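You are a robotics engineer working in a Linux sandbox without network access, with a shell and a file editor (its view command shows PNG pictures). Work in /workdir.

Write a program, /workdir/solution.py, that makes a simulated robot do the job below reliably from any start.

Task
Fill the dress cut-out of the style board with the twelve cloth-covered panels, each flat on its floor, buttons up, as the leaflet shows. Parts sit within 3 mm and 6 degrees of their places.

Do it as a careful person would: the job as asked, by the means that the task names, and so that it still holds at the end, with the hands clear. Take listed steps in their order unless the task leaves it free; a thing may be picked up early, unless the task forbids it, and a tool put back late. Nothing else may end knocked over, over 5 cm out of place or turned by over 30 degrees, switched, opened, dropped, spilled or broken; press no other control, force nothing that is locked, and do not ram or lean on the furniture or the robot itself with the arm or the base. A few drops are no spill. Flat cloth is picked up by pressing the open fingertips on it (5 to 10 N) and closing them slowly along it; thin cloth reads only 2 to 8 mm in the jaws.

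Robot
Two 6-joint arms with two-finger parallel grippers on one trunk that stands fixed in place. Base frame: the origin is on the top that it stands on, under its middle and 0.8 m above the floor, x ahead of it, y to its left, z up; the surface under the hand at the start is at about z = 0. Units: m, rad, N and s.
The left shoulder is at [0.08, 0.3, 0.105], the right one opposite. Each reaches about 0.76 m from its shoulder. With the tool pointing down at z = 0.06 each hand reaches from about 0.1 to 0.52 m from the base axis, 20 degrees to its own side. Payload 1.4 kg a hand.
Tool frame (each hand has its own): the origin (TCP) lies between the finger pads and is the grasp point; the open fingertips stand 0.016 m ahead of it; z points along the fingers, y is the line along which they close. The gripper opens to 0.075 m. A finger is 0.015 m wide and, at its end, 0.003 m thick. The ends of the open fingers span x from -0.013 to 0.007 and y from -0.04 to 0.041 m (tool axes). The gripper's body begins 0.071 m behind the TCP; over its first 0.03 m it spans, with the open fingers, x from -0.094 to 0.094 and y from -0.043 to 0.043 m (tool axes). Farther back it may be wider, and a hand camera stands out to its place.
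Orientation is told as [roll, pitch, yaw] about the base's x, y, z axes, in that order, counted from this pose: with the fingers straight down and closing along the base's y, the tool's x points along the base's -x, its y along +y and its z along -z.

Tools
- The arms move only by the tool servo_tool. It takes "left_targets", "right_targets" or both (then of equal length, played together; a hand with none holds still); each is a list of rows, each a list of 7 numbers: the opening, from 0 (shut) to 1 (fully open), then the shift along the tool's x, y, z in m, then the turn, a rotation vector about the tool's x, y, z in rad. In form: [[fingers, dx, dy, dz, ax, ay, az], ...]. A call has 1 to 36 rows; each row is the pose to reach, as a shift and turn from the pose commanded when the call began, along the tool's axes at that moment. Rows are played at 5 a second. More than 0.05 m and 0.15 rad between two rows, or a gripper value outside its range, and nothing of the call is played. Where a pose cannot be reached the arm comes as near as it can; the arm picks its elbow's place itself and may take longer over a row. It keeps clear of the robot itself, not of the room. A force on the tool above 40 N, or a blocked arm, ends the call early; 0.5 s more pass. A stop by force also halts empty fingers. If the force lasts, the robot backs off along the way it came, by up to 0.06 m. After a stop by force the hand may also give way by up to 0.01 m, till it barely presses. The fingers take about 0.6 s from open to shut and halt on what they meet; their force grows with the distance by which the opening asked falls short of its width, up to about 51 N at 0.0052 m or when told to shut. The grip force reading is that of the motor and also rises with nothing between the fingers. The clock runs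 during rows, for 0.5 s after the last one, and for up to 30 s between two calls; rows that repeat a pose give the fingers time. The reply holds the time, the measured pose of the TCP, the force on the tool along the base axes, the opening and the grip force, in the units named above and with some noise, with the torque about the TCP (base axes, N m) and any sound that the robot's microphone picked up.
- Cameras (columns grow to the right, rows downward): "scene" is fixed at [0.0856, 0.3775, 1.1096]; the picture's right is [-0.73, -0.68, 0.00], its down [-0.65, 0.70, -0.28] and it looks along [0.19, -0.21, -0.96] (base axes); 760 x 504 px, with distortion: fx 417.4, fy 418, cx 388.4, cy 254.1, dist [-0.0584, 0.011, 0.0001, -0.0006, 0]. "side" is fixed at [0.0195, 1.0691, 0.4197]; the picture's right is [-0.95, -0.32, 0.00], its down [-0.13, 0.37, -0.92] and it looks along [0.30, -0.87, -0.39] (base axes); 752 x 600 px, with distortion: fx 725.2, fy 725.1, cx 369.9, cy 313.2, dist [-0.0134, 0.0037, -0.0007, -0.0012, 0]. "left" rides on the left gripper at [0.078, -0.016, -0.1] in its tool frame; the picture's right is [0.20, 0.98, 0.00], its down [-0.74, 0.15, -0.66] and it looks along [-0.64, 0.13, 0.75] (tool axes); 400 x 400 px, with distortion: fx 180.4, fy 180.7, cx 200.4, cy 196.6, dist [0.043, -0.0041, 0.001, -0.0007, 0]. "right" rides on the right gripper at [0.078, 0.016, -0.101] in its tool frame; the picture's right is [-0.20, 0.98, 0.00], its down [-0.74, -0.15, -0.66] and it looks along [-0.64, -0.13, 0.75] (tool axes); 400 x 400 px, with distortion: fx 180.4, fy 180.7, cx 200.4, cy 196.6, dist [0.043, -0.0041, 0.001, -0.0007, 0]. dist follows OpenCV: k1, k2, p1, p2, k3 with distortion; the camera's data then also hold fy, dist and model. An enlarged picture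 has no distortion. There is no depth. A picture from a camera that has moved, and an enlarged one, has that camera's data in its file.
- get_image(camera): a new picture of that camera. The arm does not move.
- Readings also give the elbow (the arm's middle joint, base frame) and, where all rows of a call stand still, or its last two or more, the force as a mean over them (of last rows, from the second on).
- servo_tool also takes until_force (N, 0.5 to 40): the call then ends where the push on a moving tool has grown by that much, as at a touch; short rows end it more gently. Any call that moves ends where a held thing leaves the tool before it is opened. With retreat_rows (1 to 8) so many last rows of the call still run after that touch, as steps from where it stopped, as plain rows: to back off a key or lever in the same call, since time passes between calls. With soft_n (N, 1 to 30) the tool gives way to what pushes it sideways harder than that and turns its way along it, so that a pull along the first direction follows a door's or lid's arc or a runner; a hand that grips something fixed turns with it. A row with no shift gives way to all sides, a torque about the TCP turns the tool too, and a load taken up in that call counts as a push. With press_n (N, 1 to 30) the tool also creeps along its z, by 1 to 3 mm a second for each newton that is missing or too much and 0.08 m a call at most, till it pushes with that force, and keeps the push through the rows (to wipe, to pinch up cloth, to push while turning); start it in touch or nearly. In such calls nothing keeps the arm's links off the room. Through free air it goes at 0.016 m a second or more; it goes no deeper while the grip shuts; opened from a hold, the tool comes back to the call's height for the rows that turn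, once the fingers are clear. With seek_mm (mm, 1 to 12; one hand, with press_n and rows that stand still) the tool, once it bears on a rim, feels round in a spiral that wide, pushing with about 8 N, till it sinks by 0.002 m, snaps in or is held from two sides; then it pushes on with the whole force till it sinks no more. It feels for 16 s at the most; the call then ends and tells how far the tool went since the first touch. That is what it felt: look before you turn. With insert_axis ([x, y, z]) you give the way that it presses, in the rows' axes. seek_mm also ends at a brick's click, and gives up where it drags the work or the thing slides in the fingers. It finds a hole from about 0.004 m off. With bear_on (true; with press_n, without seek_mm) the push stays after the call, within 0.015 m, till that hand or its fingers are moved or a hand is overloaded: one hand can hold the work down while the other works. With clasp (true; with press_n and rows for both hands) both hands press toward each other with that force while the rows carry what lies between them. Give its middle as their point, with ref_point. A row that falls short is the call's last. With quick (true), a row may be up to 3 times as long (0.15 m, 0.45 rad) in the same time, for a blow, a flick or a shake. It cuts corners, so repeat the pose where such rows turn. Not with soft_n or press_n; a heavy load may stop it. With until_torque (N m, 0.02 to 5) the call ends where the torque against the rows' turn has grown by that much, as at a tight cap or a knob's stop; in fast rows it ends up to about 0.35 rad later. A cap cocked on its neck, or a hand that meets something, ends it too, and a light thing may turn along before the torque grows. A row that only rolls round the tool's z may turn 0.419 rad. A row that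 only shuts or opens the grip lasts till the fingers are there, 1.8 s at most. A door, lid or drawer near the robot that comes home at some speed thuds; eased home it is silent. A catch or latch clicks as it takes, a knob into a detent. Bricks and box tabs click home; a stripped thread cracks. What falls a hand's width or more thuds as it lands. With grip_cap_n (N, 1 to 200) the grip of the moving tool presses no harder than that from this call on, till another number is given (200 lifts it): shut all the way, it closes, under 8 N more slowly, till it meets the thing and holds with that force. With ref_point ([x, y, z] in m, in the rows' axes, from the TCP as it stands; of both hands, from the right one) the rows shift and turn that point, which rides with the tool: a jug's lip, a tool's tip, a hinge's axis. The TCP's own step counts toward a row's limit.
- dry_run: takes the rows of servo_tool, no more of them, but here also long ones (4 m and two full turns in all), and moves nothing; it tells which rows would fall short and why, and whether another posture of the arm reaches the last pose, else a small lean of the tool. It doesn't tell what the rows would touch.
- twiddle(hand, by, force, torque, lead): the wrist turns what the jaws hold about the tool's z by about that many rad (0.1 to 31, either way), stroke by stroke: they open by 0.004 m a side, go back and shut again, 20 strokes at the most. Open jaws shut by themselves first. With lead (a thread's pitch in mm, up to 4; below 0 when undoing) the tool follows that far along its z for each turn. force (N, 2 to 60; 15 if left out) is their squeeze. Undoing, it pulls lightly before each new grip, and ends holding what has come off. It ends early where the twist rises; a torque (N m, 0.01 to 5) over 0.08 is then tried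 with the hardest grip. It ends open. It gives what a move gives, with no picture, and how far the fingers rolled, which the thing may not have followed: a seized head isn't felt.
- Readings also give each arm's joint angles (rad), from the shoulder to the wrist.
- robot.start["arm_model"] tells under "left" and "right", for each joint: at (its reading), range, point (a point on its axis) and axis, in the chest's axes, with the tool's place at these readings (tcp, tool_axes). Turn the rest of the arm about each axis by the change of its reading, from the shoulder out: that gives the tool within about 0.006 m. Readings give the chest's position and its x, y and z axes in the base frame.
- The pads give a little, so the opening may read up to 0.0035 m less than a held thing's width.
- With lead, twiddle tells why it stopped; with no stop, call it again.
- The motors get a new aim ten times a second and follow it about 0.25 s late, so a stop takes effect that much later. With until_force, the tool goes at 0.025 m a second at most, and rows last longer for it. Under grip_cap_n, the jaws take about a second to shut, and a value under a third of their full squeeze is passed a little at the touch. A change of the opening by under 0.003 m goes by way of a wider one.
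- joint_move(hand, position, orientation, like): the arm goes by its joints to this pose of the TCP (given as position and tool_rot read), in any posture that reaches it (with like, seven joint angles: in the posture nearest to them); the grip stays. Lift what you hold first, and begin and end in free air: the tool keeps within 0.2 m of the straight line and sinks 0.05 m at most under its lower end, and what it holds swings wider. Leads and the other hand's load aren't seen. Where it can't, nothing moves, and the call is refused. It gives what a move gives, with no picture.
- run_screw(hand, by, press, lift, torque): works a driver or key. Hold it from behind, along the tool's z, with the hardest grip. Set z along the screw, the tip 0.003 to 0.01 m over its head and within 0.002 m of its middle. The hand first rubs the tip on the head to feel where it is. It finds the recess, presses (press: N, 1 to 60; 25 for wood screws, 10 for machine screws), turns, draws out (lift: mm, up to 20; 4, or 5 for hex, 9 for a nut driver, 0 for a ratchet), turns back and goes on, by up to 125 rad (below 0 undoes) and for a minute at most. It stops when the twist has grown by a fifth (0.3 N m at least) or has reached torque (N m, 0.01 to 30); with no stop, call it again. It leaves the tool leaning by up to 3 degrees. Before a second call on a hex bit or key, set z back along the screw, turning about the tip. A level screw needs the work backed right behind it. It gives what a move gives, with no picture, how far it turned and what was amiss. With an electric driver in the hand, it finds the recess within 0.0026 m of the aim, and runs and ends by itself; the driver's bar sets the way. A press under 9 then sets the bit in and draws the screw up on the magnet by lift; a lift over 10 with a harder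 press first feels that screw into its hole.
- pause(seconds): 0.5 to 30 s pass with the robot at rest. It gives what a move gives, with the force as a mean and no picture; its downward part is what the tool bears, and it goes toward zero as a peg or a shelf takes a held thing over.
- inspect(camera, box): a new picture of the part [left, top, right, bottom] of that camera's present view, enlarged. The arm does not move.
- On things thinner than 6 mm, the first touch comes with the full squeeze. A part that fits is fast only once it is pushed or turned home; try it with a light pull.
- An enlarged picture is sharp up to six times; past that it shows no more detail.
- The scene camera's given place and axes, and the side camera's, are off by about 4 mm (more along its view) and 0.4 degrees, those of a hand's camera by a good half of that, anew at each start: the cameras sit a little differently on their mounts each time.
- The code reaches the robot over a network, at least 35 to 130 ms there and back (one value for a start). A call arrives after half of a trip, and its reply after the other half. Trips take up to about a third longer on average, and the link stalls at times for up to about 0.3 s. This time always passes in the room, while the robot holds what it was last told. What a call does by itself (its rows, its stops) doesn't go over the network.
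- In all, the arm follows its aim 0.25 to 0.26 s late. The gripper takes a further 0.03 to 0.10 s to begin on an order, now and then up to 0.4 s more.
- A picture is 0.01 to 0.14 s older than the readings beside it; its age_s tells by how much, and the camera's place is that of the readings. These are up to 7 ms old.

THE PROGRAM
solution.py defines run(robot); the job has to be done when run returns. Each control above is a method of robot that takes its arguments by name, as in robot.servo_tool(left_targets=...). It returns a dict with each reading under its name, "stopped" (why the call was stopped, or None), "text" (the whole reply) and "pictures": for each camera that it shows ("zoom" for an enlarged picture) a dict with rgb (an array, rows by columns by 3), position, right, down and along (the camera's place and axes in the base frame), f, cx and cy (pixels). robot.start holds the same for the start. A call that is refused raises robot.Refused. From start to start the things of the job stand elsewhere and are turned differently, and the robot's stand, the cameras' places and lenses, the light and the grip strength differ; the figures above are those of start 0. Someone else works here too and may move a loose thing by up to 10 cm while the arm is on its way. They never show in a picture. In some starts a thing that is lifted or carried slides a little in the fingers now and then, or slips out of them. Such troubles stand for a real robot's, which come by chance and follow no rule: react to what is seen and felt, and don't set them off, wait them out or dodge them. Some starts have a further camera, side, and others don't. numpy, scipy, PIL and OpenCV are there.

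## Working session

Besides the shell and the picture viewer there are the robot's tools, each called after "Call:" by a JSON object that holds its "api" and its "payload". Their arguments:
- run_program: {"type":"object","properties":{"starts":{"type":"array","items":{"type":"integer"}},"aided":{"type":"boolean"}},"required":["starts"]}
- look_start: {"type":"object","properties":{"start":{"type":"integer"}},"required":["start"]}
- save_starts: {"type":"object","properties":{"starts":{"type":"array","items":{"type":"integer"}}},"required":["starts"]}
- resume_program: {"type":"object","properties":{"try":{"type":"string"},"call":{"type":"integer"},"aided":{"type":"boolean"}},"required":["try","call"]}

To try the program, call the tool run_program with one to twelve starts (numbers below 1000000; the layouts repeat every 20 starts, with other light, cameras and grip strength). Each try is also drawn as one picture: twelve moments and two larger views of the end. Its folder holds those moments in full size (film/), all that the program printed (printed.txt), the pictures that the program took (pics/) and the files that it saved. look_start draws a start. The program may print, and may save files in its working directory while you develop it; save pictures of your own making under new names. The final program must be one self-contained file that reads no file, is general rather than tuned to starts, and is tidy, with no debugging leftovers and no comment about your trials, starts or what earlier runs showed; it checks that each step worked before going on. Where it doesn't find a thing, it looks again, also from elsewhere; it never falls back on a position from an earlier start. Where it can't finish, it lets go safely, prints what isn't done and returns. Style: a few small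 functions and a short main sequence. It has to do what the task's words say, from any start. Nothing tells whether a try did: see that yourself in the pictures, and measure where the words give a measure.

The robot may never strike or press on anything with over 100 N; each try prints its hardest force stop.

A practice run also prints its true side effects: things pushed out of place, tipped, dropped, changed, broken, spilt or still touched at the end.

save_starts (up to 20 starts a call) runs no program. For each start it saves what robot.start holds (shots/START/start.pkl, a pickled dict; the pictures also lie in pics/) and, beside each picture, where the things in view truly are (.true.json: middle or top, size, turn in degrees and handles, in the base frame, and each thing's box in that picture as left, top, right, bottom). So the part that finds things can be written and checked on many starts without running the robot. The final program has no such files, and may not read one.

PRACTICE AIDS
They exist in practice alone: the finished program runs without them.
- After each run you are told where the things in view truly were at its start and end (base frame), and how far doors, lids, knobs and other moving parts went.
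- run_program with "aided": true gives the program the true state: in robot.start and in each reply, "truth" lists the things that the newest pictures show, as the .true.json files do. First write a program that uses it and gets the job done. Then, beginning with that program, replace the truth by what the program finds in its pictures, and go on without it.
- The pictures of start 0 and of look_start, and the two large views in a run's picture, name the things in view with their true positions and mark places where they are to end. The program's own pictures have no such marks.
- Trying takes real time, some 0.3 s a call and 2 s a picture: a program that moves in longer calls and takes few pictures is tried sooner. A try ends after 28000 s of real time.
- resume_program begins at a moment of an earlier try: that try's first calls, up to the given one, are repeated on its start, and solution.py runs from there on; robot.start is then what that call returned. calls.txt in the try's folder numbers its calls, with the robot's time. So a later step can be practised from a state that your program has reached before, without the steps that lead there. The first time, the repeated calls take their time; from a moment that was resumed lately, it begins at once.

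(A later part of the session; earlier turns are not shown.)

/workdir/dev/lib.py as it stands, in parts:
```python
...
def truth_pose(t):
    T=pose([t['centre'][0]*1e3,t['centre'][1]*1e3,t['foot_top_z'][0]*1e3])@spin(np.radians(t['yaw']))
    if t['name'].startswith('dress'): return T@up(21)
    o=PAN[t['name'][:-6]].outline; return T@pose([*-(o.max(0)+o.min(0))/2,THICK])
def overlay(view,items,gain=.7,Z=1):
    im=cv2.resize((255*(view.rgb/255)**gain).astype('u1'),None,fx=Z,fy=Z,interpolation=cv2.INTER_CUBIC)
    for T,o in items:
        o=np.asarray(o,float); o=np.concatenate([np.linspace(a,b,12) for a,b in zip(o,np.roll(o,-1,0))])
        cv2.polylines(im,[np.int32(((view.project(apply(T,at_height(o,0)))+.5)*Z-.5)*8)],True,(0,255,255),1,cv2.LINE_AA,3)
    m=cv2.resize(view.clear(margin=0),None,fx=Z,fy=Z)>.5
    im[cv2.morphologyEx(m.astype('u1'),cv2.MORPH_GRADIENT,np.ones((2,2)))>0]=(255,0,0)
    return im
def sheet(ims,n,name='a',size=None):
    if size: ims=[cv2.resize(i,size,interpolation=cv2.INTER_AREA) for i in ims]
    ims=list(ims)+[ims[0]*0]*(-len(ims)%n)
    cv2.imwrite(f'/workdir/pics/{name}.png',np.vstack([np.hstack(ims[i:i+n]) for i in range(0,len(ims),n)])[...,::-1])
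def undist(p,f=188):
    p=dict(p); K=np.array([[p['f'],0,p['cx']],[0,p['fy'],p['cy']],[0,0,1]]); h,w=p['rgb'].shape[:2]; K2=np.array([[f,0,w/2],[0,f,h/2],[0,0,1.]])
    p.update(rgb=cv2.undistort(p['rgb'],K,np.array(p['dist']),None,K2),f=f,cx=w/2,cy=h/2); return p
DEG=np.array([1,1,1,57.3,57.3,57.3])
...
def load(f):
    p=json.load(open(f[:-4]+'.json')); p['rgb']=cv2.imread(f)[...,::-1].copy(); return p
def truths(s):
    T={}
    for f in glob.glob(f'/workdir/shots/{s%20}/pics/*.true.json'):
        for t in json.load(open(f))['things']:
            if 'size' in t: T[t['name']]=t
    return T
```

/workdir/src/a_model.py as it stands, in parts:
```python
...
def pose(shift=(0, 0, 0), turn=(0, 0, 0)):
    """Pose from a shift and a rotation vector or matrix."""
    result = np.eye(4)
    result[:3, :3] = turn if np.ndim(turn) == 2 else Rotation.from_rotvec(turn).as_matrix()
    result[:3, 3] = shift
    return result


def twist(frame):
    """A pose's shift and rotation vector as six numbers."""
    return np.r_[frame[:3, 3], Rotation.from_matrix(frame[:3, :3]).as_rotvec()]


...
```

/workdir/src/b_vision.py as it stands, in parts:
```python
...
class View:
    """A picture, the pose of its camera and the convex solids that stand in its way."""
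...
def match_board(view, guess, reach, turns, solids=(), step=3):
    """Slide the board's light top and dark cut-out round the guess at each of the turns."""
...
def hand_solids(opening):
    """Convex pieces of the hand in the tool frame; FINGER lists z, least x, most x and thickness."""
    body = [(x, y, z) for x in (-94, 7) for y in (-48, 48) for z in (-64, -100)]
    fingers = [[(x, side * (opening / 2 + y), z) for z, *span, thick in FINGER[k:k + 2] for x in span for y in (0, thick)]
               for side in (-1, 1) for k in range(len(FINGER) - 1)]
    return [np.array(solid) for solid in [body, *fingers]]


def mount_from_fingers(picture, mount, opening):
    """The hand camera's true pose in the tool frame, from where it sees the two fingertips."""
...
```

View /workdir/start0/pics/000_scene.png

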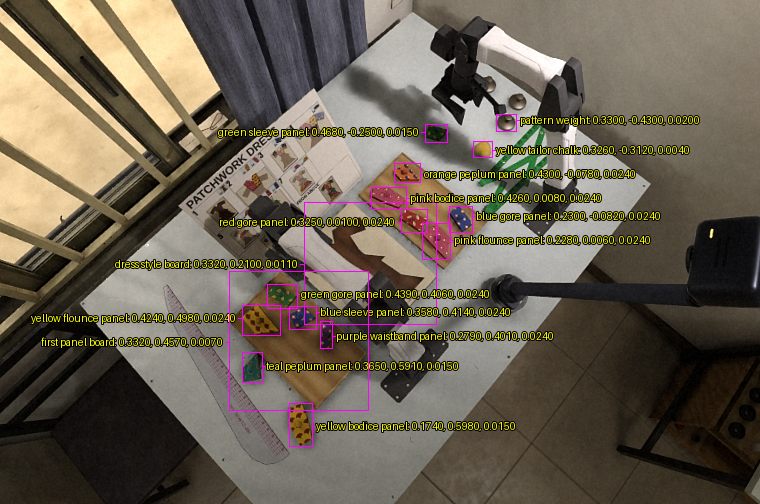

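```bash
cd /workdir; cat runs/012_start0/log.txt | tail -70; ls runs/012_start0/pics | tail -10; cat dev/lib.py dev/v4.py
```

```text
  sight [-5.31 -9.   52.74 -0.86 -0.06  0.29] held [-1.4 -0.8 -0.2 -0.1  0.1 -0.2] 0.84 board [ 0.2  0.9  0.9 -0.1  0.1  0.1] 1.0 F [ 7.9 -2.2  1.4]
  sight [-3.23  1.51 38.26  0.23 -0.22  0.12] held [-0. -0.  0.  0. -0.  0.] 0.83 board [ 2.2 -0.4 -0.1  0.2 -0.  -0.1] 0.97 F [-0.7  0.3  2.4]
  sight [ 1.31 -1.09 19.85  0.24 -0.16 -0.62] held [ 0.  0. -0.  0. -0.  0.] 0.84 board [-0.2 -0.1  0.3 -0.1  0.  -0. ] 0.99 F [0.4 0.8 1.3]
  sight [ 1.34 -0.64 17.27  0.14 -0.2  -0.49] held [-0.  0.  0.  0.  0.  0.] 0.84 board [-1.1  0.6  0.6 -0.2  0.1  0.2] 1.0 F [-7.2  0.8 -1.9]
  sight [ 1.74  3.28 18.7   0.43 -0.09 -0.35] held [ 0.  0. -0. -0. -0. -0.] 0.83 board [-0.1 -0.3  0.4 -0.1  0.   0.1] 0.99 F [-6.9  1.2 -2.2]
  sight [-0.65 -2.86 10.03 -0.78  0.18  0.03] held [-0. -0.  0.  0.  0.  0.] 0.84 board [-0.5  0.5  0.5  0.   0.1  0.1] 0.97 F [ 5.5 -1.9  1. ]
  sight [-0.73 -0.61 11.3  -0.33  0.13  0.12] held [-0. -0.  0.  0. -0.  0.] 0.84 board [ 0.2 -0.1  0.3 -0.   0.  -0. ] 0.93 F [-4.2  0.7  0. ]
  sight [-0.62  0.7   9.04  0.08  0.03  0.18] held [ 0.  0.  0.  0. -0.  0.] 0.84 board [ 0.8 -0.   0.4  0.1  0.  -0. ] 0.95 F [3.1 0.  0.4]
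  sight [-0.61  0.68  9.01  0.06  0.04  0.19] held [-0.  0. -0. -0.  0. -0.] 0.84 board [ 0.1  0.   0.6  0.1  0.  -0. ] 0.96 F [ 5.4 -1.3 -1.2]
 down
  press ['t: 155.6']
  sight [-0.57 -0.7   4.44  0.39 -0.06  0.18] held [-0. -0. -0. -0.  0.  0.] 0.84 board [ 0.2 -0.4 -0.1  0.1 -0.  -0.2] 0.97 F [ 3.2 -1.6  1.7]
  press ['t: 173.2', 'the left tool went since the first touch: [0.0005, 0.0002, -0.0005]']
  sight [-0.5  -0.23  2.03 -0.12  0.43  1.23] held [-0.3 -0.2  0.3 -1.4  2.2  0.9] 0.83 board [-0.2 -0.5 -0.8 -0.1  0.3 -0. ] 0.95 F [-0.1  1.2  9.1]
  press ['t: 190.3', 'the left tool went since the first touch: [0.0003, 0.0003, -0.0003]']
  sight [-0.71  0.11  2.07 -0.09 -0.26  1.63] held [ 0.1 -0.1  0.4 -0.2 -0.6  0.6] 0.83 board [-1.9  0.9 -1.  -0.2  0.2  0.4] 0.96 F [-6.8 -0.6  9.1]
  press ['t: 207.2', 'the left tool went since the first touch: [0.0002, 0.0004, 0.0]']
   find pink bodice 0.82
 left at [-0.71  0.12  2.15  0.16  0.07  0.33]
plan yellow bodice left seat tilt 8 1.09 [1.1  0.26 1.88 1.   0.09 1.11] [-0.27  0.54  1.43  1.12 -0.1  -0.55]
   find yellow bodice 0.84
 seen [-3.66 -0.7   1.32 -0.78 -0.42 -0.02] 16.95 1.22
 near [-0.19  0.88 -0.23 -1.26 -0.   -0.33] 0.8
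 at [-1.22  1.05 -0.8   0.26 -0.3   0.54] [-0.9 -0.3  1.8]
 grip 13.4 51.3 [0.6 3.2 3.5]
   find yellow bodice 0.86
  sight [-0.91  0.05 54.13 -0.57  0.12  0.86] held [-0.5 -0.8 -0.7 -0.3  0.2  0.7] 0.7 board [ 1.  -1.   0.4 -0.  -0.2 -0.4] 1.0 F [-5.3  2.6 -1.5]
  sight [-2.07 -3.87 29.74 -1.07  0.05  1.01] held [ 0.   0.  -0.  -0.1 -0.2  0. ] 0.7 board [ 0.7  0.1  0.6  0.2 -0.2 -0.1] 0.99 F [ 8.3 -2.   1.4]
  sight [ 2.34  1.71 22.3   0.57 -0.5   0.4 ] held [-0.   0.1 -0.1  0.1 -0.1 -0.1] 0.7 board [ 0.3 -0.2  0.3  0.1 -0.2 -0.1] 1.0 F [ 2.6 -0.4  1.6]
   find yellow bodice 0.87
  sight [ 2.99  0.35 19.74  0.42 -0.13 -0.01] held [ 0. -0.  0.  0.  0. -0.] 0.69 board [-0.2  0.2  0.   0.  -0.1  0.1] 0.99 F [1.4 0.1 1.9]
  sight [ 2.37 -1.14 10.72 -0.19 -0.01 -0.3 ] held [ 0.  -0.  -0.  -0.1 -0.1  0.1] 0.7 board [-1.6  0.4  0.3  0.  -0.1  0.3] 1.0 F [ 1.2 -1.1  2. ]
  sight [-0.19 -0.51 10.71 -0.22  0.14 -0.25] held [ 0.  -0.1  0.1 -0.   0.1  0.1] 0.7 board [ 0.1 -0.   0.1  0.  -0.1  0. ] 1.0 F [-1.  -0.1  0.6]
 down
  press ['t: 245.6']
  sight [-0.9  -0.53  2.45  0.01 -0.01 -0.26] held [-0.   0.  -0.1  0.  -0.2 -0. ] 0.7 board [ 0.7 -0.1  0.1 -0.  -0.1  0. ] 0.99 F [-0.2  0.   3. ]
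  press ['t: 263.0', 'the left tool went since the first touch: [0.0, -0.0001, -0.0001]']
   find yellow bodice 0.86
  sight [-0.64 -0.6   2.    0.12 -0.21 -0.75] held [ 0.2  0.   0.2  0.  -0.  -0.1] 0.7 board [-0.4  0.2  0.  -0.1 -0.   0.1] 1.0 F [ 1.3 -0.7  5.2]
  press ['t: 280.9', 'the left tool went since the first touch: [-0.0001, -0.0003, 0.0001]']
  sight [-0.56 -0.68  2.1   0.28  0.15 -0.39] held [-0.   0.   0.1  0.2 -0.1 -0.1] 0.7 board [ 0.5 -0.2  0.1 -0.  -0.1  0.1] 1.0 F [ 2.9 -1.3  4.5]
  press ['t: 298.3', 'the left tool went since the first touch: [0.0002, -0.0001, -0.0002]']
   find yellow bodice 0.87
 left at [-0.43 -0.64  2.12 -0.01 -0.25 -0.77]
plan green sleeve right [ 95. -55.] tilt 16 4.61 [ 0.11  0.48  1.58  0.79 -0.03  0.09] [ 1.07  0.69  1.15  1.01 -0.04  0.05]
   find green sleeve 0.89
 seen [ 4.36  6.36 -1.87  0.56  0.92  0.89] 9.19 0.85
 near [ 0.76 -0.75  0.51  0.59  0.1  -0.23] 0.87
 at [-1.    0.61  1.22 -0.05 -0.11  0.13] [-1.7 -0.7  2.3]
 grip 13.5 51.1 [5.2 0.6 6.8]
  sight [ 178.38 -160.16   64.84   -0.47   -0.42  -28.51] held [ 1.6  0.9  0.9 -0.6 -0.5  1.7] 0.8 board [-1.8 -2.4 -0.6 -0.2  0.1  0. ] 0.9 F [ -4.9 -10.   -4. ]
  sight [ 170.75 -159.09   34.44   -0.51   -0.24  -28.76] held [-0.1  0.  -0.1  0.   0.1  0.1] 0.8 board [-0.  -0.7 -0.8 -0.1  0.  -0. ] 0.89 F [ 0.2 -0.7  3.2]
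  sight [ 168.4  -157.92   30.31   -0.45   -0.33  -29.66] held [-0.1 -0.  -0.1 -0.1  0.   0. ] 0.8 board [ 0.   0.3 -0.1  0.   0.  -0. ] 0.88 F [-3.5 -9.2 -2.1]
  sight [ 167.79 -156.9     8.7    -0.07    0.27  -30.27] held [-0.1  0.  -0.  -0.1  0.1  0. ] 0.8 board [ 0.2 -0.4 -0.2 -0.  -0.  -0. ] 0.85 F [4.  6.4 6.9]
   find green sleeve 0.91
 left at [ 168.46 -156.31    8.93   -0.25    0.56  -31.06]
plan green sleeve left seat tilt 8 0.76 [-0.68  0.17  1.9   1.01 -0.05 -0.07] [-0.05  0.51  1.49  1.08 -0.03  0.02]
   find green sleeve 0.92
 seen [-0.89  1.7   2.71 -1.25 -1.46 -0.28] 38.63 1.92
 near [ 0.61  0.39 -1.12 -0.62 -0.47 -0.3 ] 0.9
 at [-0.33  0.67 -0.22 -0.57 -0.12 -0.28] [-0.7 -1.8  2.5]
 grip 13.5 50.7 [-5.3  2.5  0.6]
  sight [ 2.08 -6.97 56.59  0.02 -1.05 -0.21] held [-0.5 -0.9  0.6 -0.3 -0.5  0.2] 0.77 board [ 0.9  3.9 -0.7 -0.2  0.2  0. ] 1.0 F [-7.   0.  -3.5]
  sight [ 1.21 -2.69 35.35 -0.18 -0.62 -0.11] held [ 0.   0.  -0.   0.1 -0.1 -0.1] 0.78 board [-1.  -0.1 -0.2 -0.5  0.2 -0. ] 1.0 F [0.1 0.5 1.7]
  sight [-3.21 -2.04 18.04 -0.11  0.14 -0.06] held [ 0.  -0.   0.  -0.   0.1  0. ] 0.77 board [-0.1  0.2 -0.4 -0.3  0.2 -0. ] 1.0 F [-1.8 -0.7  1.9]
  sight [-3.44 -0.57 17.36 -0.57  0.48  0.26] held [-0.  -0.   0.  -0.  -0.1  0. ] 0.77 board [ 0.2 -0.2 -0.   0.2 -0.2 -0.3] 1.0 F [-7.7  0.6 -1.6]
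  sight [-4.    1.43 11.3   0.1   0.22  0.18] held [-0.  0. -0. -0.  0.  0.] 0.77 board [ 2.  -0.6 -0.   0.  -0.1 -0.2] 1.0 F [-2.9  1.   0.7]
  sight [-0.66  0.9   9.88  0.18  0.   -0.51] held [-0.   0.  -0.   0.1  0.  -0. ] 0.76 board [ 0.3  0.2  0.1 -0.1  0.2  0.3] 1.0 F [2.7 0.8 2.1]
   board share 0
   board share 0 [-3.  6.  0.  0.  0. -0.]
179_zoom.json
179_zoom.png
181_zoom.json
181_zoom.png
183_zoom.json
183_zoom.png
185_zoom.json
185_zoom.png
187_zoom.json
187_zoom.png
import glob,pickle,time,json,sys
for f in sorted(glob.glob('/workdir/src/*.py')): exec(compile(open(f).read(),f,'exec'))
np.set_printoptions(precision=2,suppress=True,linewidth=200)
def rd(r,h): return pose(1000*np.array(r[h+'_position']),Rotation.from_euler('xyz',r[h+'_tool_rot']).as_matrix()@np.diag([-1,1,-1]))
PAN={n:Panel(n) for n in LEAFLET}
def truth_pose(t):
    T=pose([t['centre'][0]*1e3,t['centre'][1]*1e3,t['foot_top_z'][0]*1e3])@spin(np.radians(t['yaw']))
    if t['name'].startswith('dress'): return T@up(21)
    o=PAN[t['name'][:-6]].outline; return T@pose([*-(o.max(0)+o.min(0))/2,THICK])
def overlay(view,items,gain=.7,Z=1):
    im=cv2.resize((255*(view.rgb/255)**gain).astype('u1'),None,fx=Z,fy=Z,interpolation=cv2.INTER_CUBIC)
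    for T,o in items:
        o=np.asarray(o,float); o=np.concatenate([np.linspace(a,b,12) for a,b in zip(o,np.roll(o,-1,0))])
        cv2.polylines(im,[np.int32(((view.project(apply(T,at_height(o,0)))+.5)*Z-.5)*8)],True,(0,255,255),1,cv2.LINE_AA,3)
    m=cv2.resize(view.clear(margin=0),None,fx=Z,fy=Z)>.5
    im[cv2.morphologyEx(m.astype('u1'),cv2.MORPH_GRADIENT,np.ones((2,2)))>0]=(255,0,0)
    return im
def sheet(ims,n,name='a',size=None):
    if size: ims=[cv2.resize(i,size,interpolation=cv2.INTER_AREA) for i in ims]
    ims=list(ims)+[ims[0]*0]*(-len(ims)%n)
    cv2.imwrite(f'/workdir/pics/{name}.png',np.vstack([np.hstack(ims[i:i+n]) for i in range(0,len(ims),n)])[...,::-1])
def undist(p,f=188):
    p=dict(p); K=np.array([[p['f'],0,p['cx']],[0,p['fy'],p['cy']],[0,0,1]]); h,w=p['rgb'].shape[:2]; K2=np.array([[f,0,w/2],[0,f,h/2],[0,0,1.]])
    p.update(rgb=cv2.undistort(p['rgb'],K,np.array(p['dist']),None,K2),f=f,cx=w/2,cy=h/2); return p
DEG=np.array([1,1,1,57.3,57.3,57.3])
def log(*a): print(*a)
def load(f):
    p=json.load(open(f[:-4]+'.json')); p['rgb']=cv2.imread(f)[...,::-1].copy(); return p
def truths(s):
    T={}
    for f in glob.glob(f'/workdir/shots/{s%20}/pics/*.true.json'):
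        for t in json.load(open(f))['things']:
            if 'size' in t: T[t['name']]=t
    return T
from lib import *
F=sorted(glob.glob(sys.argv[1]+'/pics/*zoom.png'),key=lambda f:int(f.split('/')[-1].split('_')[0])); F=[F[int(i)] for i in sys.argv[2:]]; print(F)
sheet([cv2.resize(load(f)['rgb'],(400,400)) for f in F],min(4,len(F)))
```

```bash
cd /workdir; python3 dev/v4.py runs/012_start0 -1 -2 -3 -4 -5 -6 -7 -8; cat runs/012_start0/pics/187_zoom.json; python3 -c "
import cv2; print(cv2.imread('runs/012_start0/pics/187_zoom.png').shape)"; tail -5 runs/012_start0/calls.txt
```

```text
['runs/012_start0/pics/187_zoom.png', 'runs/012_start0/pics/185_zoom.png', 'runs/012_start0/pics/183_zoom.png', 'runs/012_start0/pics/181_zoom.png', 'runs/012_start0/pics/179_zoom.png', 'runs/012_start0/pics/177_zoom.png', 'runs/012_start0/pics/175_zoom.png', 'runs/012_start0/pics/169_zoom.png']
{"position": [0.3469, 0.2707, 0.149], "right": [-0.1188, 0.9926, 0.0251], "down": [0.7013, 0.066, 0.7099], "along": [0.703, 0.1019, -0.7039], "f": 255.2, "cx": 200.1, "cy": 248.6, "age_s": 0.042}(400, 400, 3)
152 384.1 s inspect
153 385.3 s servo_tool
154 385.4 s inspect
155 386.5 s servo_tool
156 386.6 s inspect
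```

View /workdir/pics/a.png

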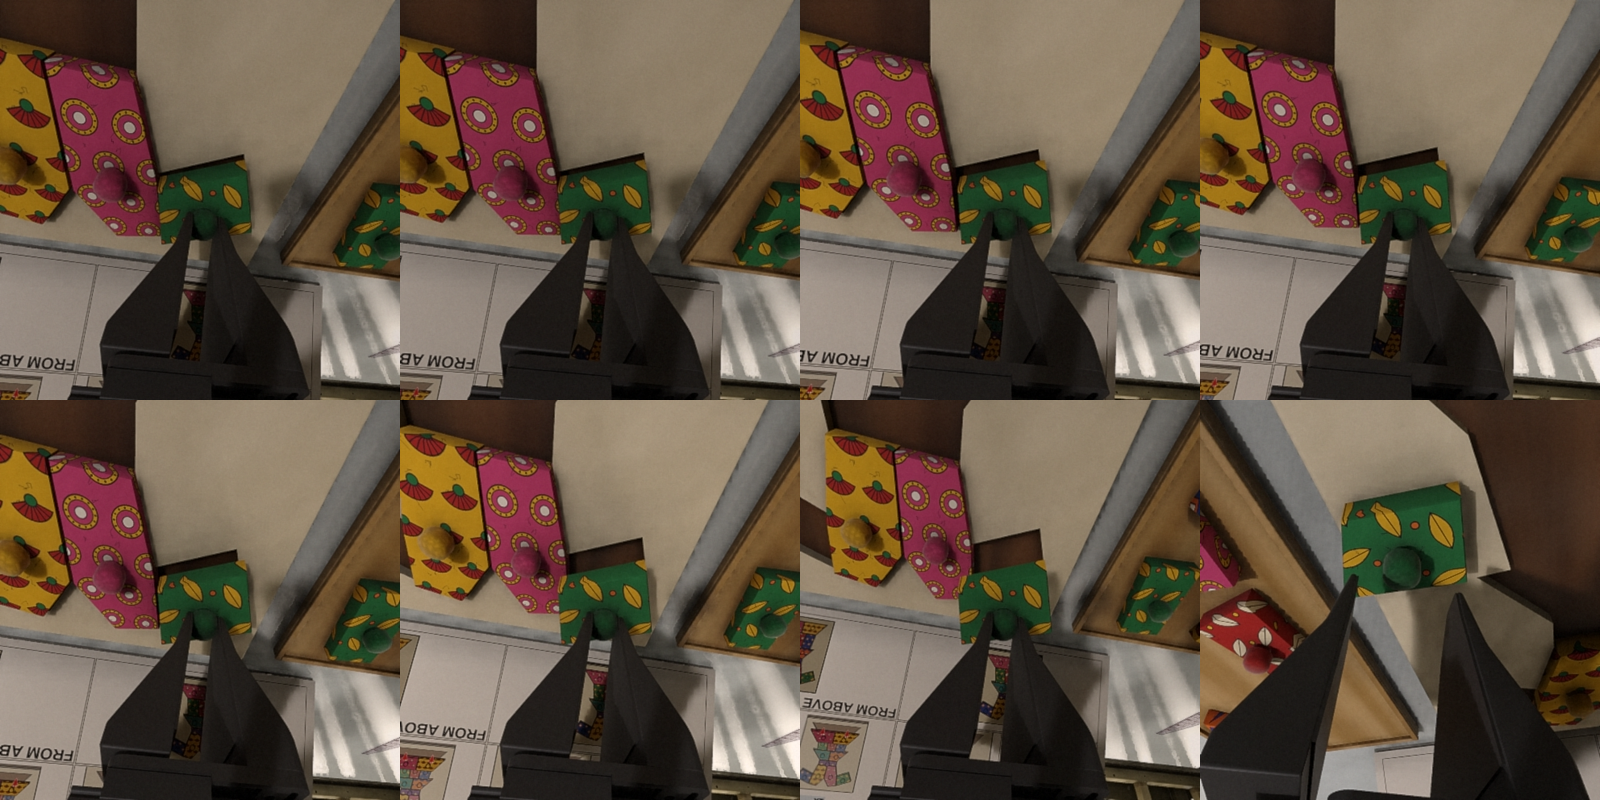

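```bash
cd /workdir; grep -E "mount|calib|error|board scene" runs/012_start0/log.txt; head -50 runs/012_start0/calls.txt | awk '{printf "%s %s %s; ", $1,$2,$4}'; ls runs/012_start0/pics/*.png | head -50 | xargs -n1 basename | tr '\n' ' '; grep -l mount_from dev/*.py
```

```text
board scene True 1.0 [327.49 219.27  20.19   0.3    0.19 -89.85]
mount right [  80.98   16.85 -102.78] 0.78
board scene False 0.85 [327.5  219.27  20.09   0.32   0.17 -89.85]
calib [ 4.03  1.57  3.08 -2.37  1.93 -1.  ] 0.78
error [ 0.11  0.18  0.18  0.54  2.24 -1.89 -9.49 10.43 -1.8 ]
mount right [ 74.26  16.62 -99.15] 0.59
board scene False 0.96 [327.47 219.27  20.32   0.25   0.17 -89.86]
calib [ 4.96  0.99 -1.98 -0.26 -0.25 -0.  ] 0.78
error [ 0.29  0.06  0.22  0.5   2.33 -1.69 -8.97 12.   -1.87]
mount right [  81.01   17.05 -100.51] 0.72
board scene False 0.99 [327.48 219.28  20.29   0.28   0.19 -89.85]
calib [-2.82 -2.51  1.05  0.04  0.33 -0.05] 0.78
error [ 0.38  0.13  0.23  0.5   2.41 -1.61 -7.59 10.97 -1.38]
mount left [ 65.12 -16.22 -87.6 ] 0.72
board scene False 0.63 [327.44 219.26  20.35   0.18   0.13 -89.88]
calib [-3.06  2.76 -0.44 -3.36  3.29 -4.04] 0.86
error [  0.12  -0.35  -0.29  -3.51   1.17  -4.02 -19.33  12.44  -1.47]
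mount left [ 79.16 -17.41 -95.14] 0.66
board scene False 0.61 [327.47 219.27  20.28   0.26   0.15 -89.86]
calib [ 2.17  0.35  1.09 -0.21 -0.13 -0.42] 0.98
error [  0.18  -0.33  -0.3   -3.6    1.03  -4.16 -20.05  13.13  -1.89]
mount left [ 79.96 -17.8  -98.32] 0.71
board scene False 0.43 [327.5  219.32  20.18   0.12   0.13 -89.86]
calib [-2.51  0.97 -0.75 -0.02  0.06  0.11] 0.94
error [  0.19  -0.52  -0.24  -3.44   1.06  -4.11 -19.44  12.    -2.38]
1 7.6 servo_tool; 2 13.0 servo_tool; 3 13.1 inspect; 4 13.7 inspect; 5 14.0 inspect; 6 17.2 inspect; 7 21.3 inspect; 8 25.0 inspect; 9 28.8 inspect; 10 32.4 inspect; 11 36.0 inspect; 12 39.8 inspect; 13 43.4 inspect; 14 47.1 inspect; 15 50.7 inspect; 16 54.7 inspect; 17 58.7 inspect; 18 67.2 servo_tool; 19 69.7 servo_tool; 20 69.7 inspect; 21 69.9 inspect; 22 70.2 inspect; 23 73.5 servo_tool; 24 73.6 inspect; 25 73.7 inspect; 26 73.9 inspect; 27 78.0 servo_tool; 28 78.1 inspect; 29 78.2 inspect; 30 78.4 inspect; 31 86.3 servo_tool; 32 88.7 servo_tool; 33 96.3 servo_tool; 34 96.4 inspect; 35 96.5 inspect; 36 96.7 inspect; 37 99.6 servo_tool; 38 99.7 inspect; 39 99.8 inspect; 40 100.0 inspect; 41 104.1 servo_tool; 42 104.2 inspect; 43 104.3 inspect; 44 104.5 inspect; 45 111.8 servo_tool; 46 119.9 servo_tool; 47 127.5 servo_tool; 48 127.7 inspect; 49 130.0 servo_tool; 50 130.1 inspect; 000_left.png 000_right.png 000_scene.png 000_side.png 005_zoom.png 006_zoom.png 007_zoom.png 008_zoom.png 009_zoom.png 011_zoom.png 012_zoom.png 014_zoom.png 015_zoom.png 017_zoom.png 018_zoom.png 020_zoom.png 021_zoom.png 023_zoom.png 024_zoom.png 029_zoom.png 030_zoom.png 031_zoom.png 034_zoom.png 035_zoom.png 036_zoom.png 038_zoom.png 039_zoom.png 040_zoom.png 046_zoom.png 047_zoom.png 048_zoom.png 050_zoom.png 051_zoom.png 052_zoom.png 055_zoom.png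 056_zoom.png 057_zoom.png 064_zoom.png 066_zoom.png 072_zoom.png 075_zoom.png 077_zoom.png 079_zoom.png 081_zoom.png 083_zoom.png 085_zoom.png 088_zoom.png 090_zoom.png 093_zoom.png 096_zoom.png dev/t1.py
```

```bash
cd /workdir; cat dev/t1.py; cat > dev/t14.py <<'E'
from lib import *
st=pickle.load(open('shots/0/start.pkl','rb'))
class R: start=st
ims=[]
for h,ids in (('right',(29,34,38)),('left',(46,50,55))):
    a=Arm(R,h); print(a.mount[:3,3], mount_from_fingers(undist(st['pictures'][h]),a.mount,75)[0][:3,3],mount_from_fingers(undist(st['pictures'][h]),a.mount,75)[1])
    for i in ids:
        p=load(f'runs/012_start0/pics/{i:03d}_zoom.png')
        ims.append(overlay(View(p,a.mount,hand_solids(45)),[]))
sheet(ims,3)
E
python3 dev/t14.py
```

```text
from lib import *
R=[];ims=[]
for s in range(20):
    S=pickle.load(open(f'shots/{s}/start.pkl','rb'))
    for h in ('left','right'):
        p=dict(S['pictures'][h]); K=np.array([[p['f'],0,p['cx']],[0,p['fy'],p['cy']],[0,0,1]]); K2=np.array([[450,0,200],[0,450,240],[0,0,1.]])
        p.update(rgb=cv2.undistort(p['rgb'],K,p['dist'],None,K2),f=450,cx=200,cy=240)
        m0=inv(rd(S,h))@camera_frame(p); m,sc=mount_from_fingers(p,m0,75); R.append([*(m-m0)[:3,3],sc])
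        if s<2: ims.append(overlay(View(p,m,hand_solids(75)),[]))
R=np.array(R); print(R.T); print(np.median(R,0),R[R[:,3]>.85].mean(0),R[R[:,3]>.85].std(0))
OBS={}
for f in sorted(glob.glob('runs/006*/zooms.pkl')):
    D=pickle.load(open(f,'rb'))
    for h in ('left','right'):
        L=[d for d in D if d[1]==h and d[0].endswith('panel')]
        ms=[mount_from_fingers(d[3],inv(rd(d[4],h))@camera_frame(d[3]),45) for d in L]; m=ms[0][0].copy(); m[:3,3]=np.median([x[0][:3,3] for x in ms],0)
        sc=[];t=time.time()
        for d in L:
            H=rd(d[4],h); v=View(d[3],H@m,[apply(H,s) for s in hand_solids(45)]); P=PAN[d[0][:-6]]; T0=truth_pose(d[2])
            T,q=find_panel(v,P,[T0],30,np.radians([-10,-5,0,5,10])); sc.append(q)
            if T is not None:
                T,_=fit_panel(v,P,T,steps=(.25,)); OBS.setdefault((f,h),[]).append((H,T0@inv(T)@H))
            else: ims.append(overlay(v,[(T0,P.outline)]))
        print(f,h,np.array(sc),(time.time()-t)/len(L))
pickle.dump(OBS,open('dev/obs.pkl','wb'))
sheet(ims[:12],4)
[  78.35   16.12 -100.61] [  77.39   27.23 -116.25] 0.6798996925354004
[ 78.47 -17.11 -99.84] [ 79.18 -16.91 -92.28] 0.7442479729652405
```

View /workdir/pics/a.png

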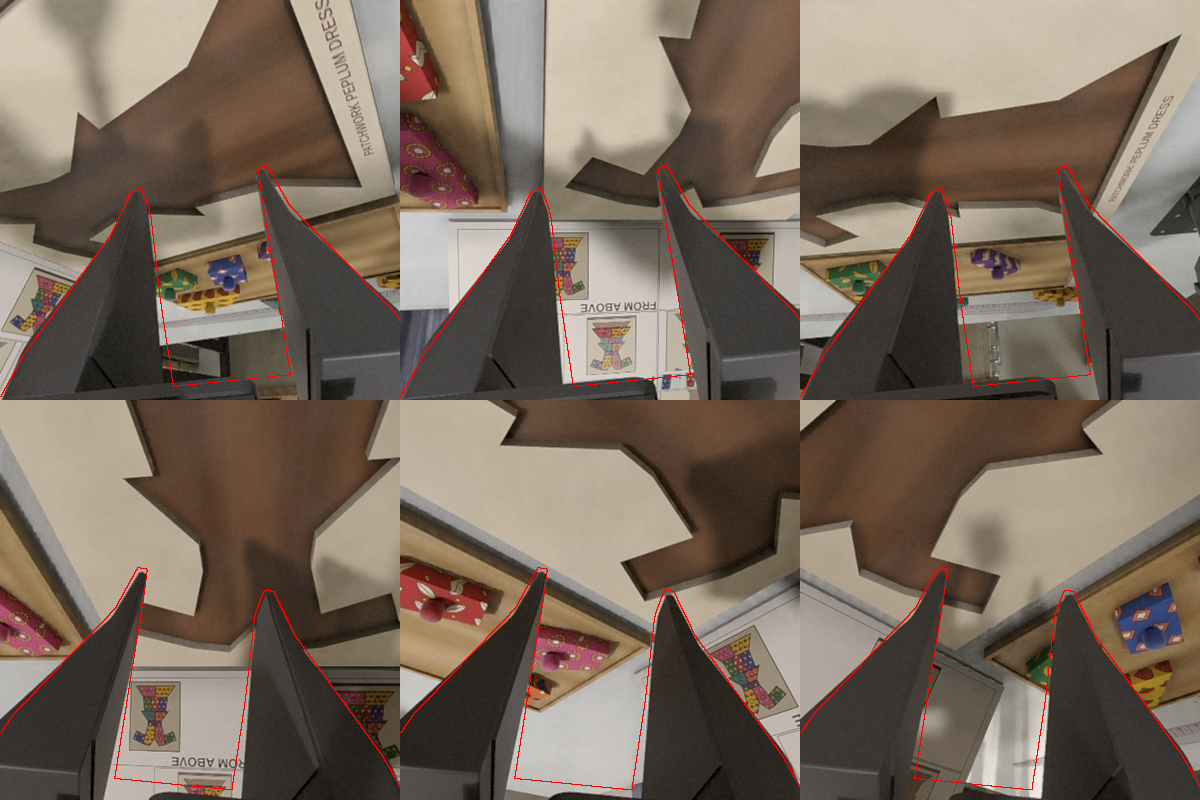

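```bash
cd /workdir; cat > dev/t14.py <<'E'
from lib import *
st=pickle.load(open('shots/0/start.pkl','rb'))
class R: start=st
ims=[]
for h,ids in (('right',(29,34,38)),('left',(46,50,55))):
    a=Arm(R,h)
    P=[load(f'runs/012_start0/pics/{i:03d}_zoom.png') for i in ids]
    p=dict(P[0],rgb=np.max([q['rgb'] for q in P],0))
    m,s=mount_from_fingers(p,a.mount,45); print(a.mount[:3,3],m[:3,3],s)
    ims.append(overlay(View(p,m,hand_solids(45)),[]))
sheet(ims,2)
E
python3 dev/t14.py; sed -n 1,10p dev/t1.py > /tmp/t.py; cp /tmp/t.py dev/t15.py; python3 dev/t15.py
```

```text
[  78.35   16.12 -100.61] [  80.49   16.95 -100.71] 0.7859510779380798
[ 78.47 -17.11 -99.84] [ 78.9  -17.56 -96.39] 0.8907865881919861
[[ -6.77   8.23   1.52   0.66   1.37   0.92  -2.86  10.72   1.28  -1.74   0.77   1.31   5.93   3.5   -0.22   0.22  -1.78   2.13 -10.09   1.62   2.92  -0.58   4.95   3.19   1.61   0.88  -0.77  -0.15
   -9.96   0.09  -0.34  -1.49   3.34   0.58  -2.33   5.17  -2.49  -0.03   2.07   2.19]
 [ -1.29   6.47   0.77   1.21   0.23   0.01   2.23   7.32  -0.31  -1.2    1.81   0.57  -4.37   5.31   2.71   1.87   0.69  -1.49  -2.56  -2.21   0.48   1.27  -3.86  -1.92   4.32  -1.73  -2.39  -2.17
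   -1.35   0.8   -1.43  -1.84  -4.51   4.24   1.75   0.13  -1.75  -3.67  -0.03  -1.34]
 [  7.71 -11.73   0.11  -0.81  -2.56   1.99   6.12 -10.13   5.37  -6.62   0.46  -1.32  -7.4   -8.89   1.73   0.99  -1.99   5.11   7.73   1.52   0.06   3.42  -9.94   1.49   0.86   3.48   1.98  -1.01
    8.63   0.2   -2.37   6.2  -10.76  -0.04   3.33   3.75   1.92   3.65   9.04   8.06]
 [  0.68   0.73   0.94   0.88   0.94   0.73   0.96   0.87   0.64   0.73   0.96   0.85   0.87   0.8    0.94   0.89   0.64   0.75   0.8    0.91   0.93   0.91   0.83   0.82   0.86   0.94   0.84   0.71
    0.91   0.84   0.94   0.78   0.68   0.93   0.97   0.79   0.91   0.88   0.56   0.68]]
[ 0.82 -0.01  1.24  0.86] [0.5  0.68 0.65 0.92] [3.77 2.78 4.08 0.03]
```

View /workdir/pics/a.png

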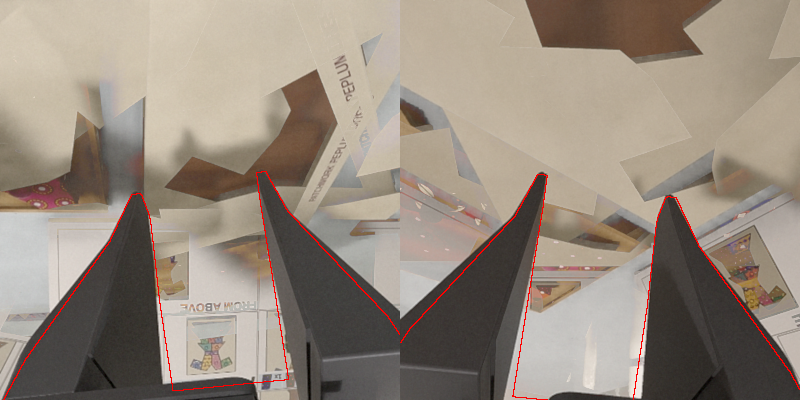

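```bash
cd /workdir; cat > dev/t15.py <<'E'
from lib import *
H={}
for s in range(20):
    S=pickle.load(open(f'shots/{s}/start.pkl','rb')); T=truths(s)
    p=S['pictures']['scene']; v=View(undist(p,p['f']))
    g=match_board(v,pose((400,120,BOARD_TOP)),390,np.radians(np.arange(0,360,4)))
    print(s,(twist(inv(truth_pose(T['dress style board']))@g)*DEG)[[0,1,5]].round(),T['dress style board']['yaw'],end=' | ')
    for n,t in T.items():
        if not n.endswith('panel'): H.setdefault(n,[]).append((t['foot_top_z'][1],*t['centre'][:2]))
print()
for n,h in H.items():
    h=np.array(h); print(n,len(h),h[:,0].max(),h[:,1:].min(0),h[:,1:].max(0))
print(S['arm_model']['left']['range'])
E
python3 dev/t15.py
```

```text
0 [-11.  -1.  -2.] -90.0 | 1 [-1.  3. -2.] -90.0 | 2 [-6.  3.  2.] -90.0 | 3 [ 1.  5. -2.] -90.0 | 4 [-1. -7. -2.] -90.0 | 5 [ 7.  2. -2.] -90.0 | 6 [-2.  8.  2.] -90.0 | 7 [0. 3. 2.] -90.0 | 8 [ 4. -4. -2.] -90.0 | 9 [10.  0.  2.] -90.0 | 10 [ 4. -4. -2.] -90.0 | 11 [-9.  2. -2.] -90.0 | 12 [ 1.  2. -2.] -90.0 | 13 [ 2. -1.  2.] -90.0 | 14 [ 1. -6.  2.] -90.0 | 15 [-5.  2. -2.] -90.0 | 16 [13.  5. -2.] -90.0 | 17 [  2. -10.   2.] -90.0 | 18 [-2. -0. -2.] -90.0 | 19 [-4. 15. -2.] -90.0 | 
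dress style board 20 0.021 [0.33 0.06] [0.38 0.26]
yellow tailor chalk 20 0.008 [ 0.33 -0.46] [ 0.38 -0.26]
pattern weight 15 0.039 [ 0.33 -0.48] [ 0.38 -0.38]
first panel board 19 0.013 [0.33 0.31] [0.38 0.46]
second panel board 5 0.013 [ 0.33 -0.19] [ 0.38 -0.14]
[[-2.58309, 3.01942], [-1.53589, 2.05949], [0.0, 0.0], [0.03491, 3.05433], [-1.53589, 1.53589], [0.03491, 3.10669], [-2.05949, 2.05949]]
```

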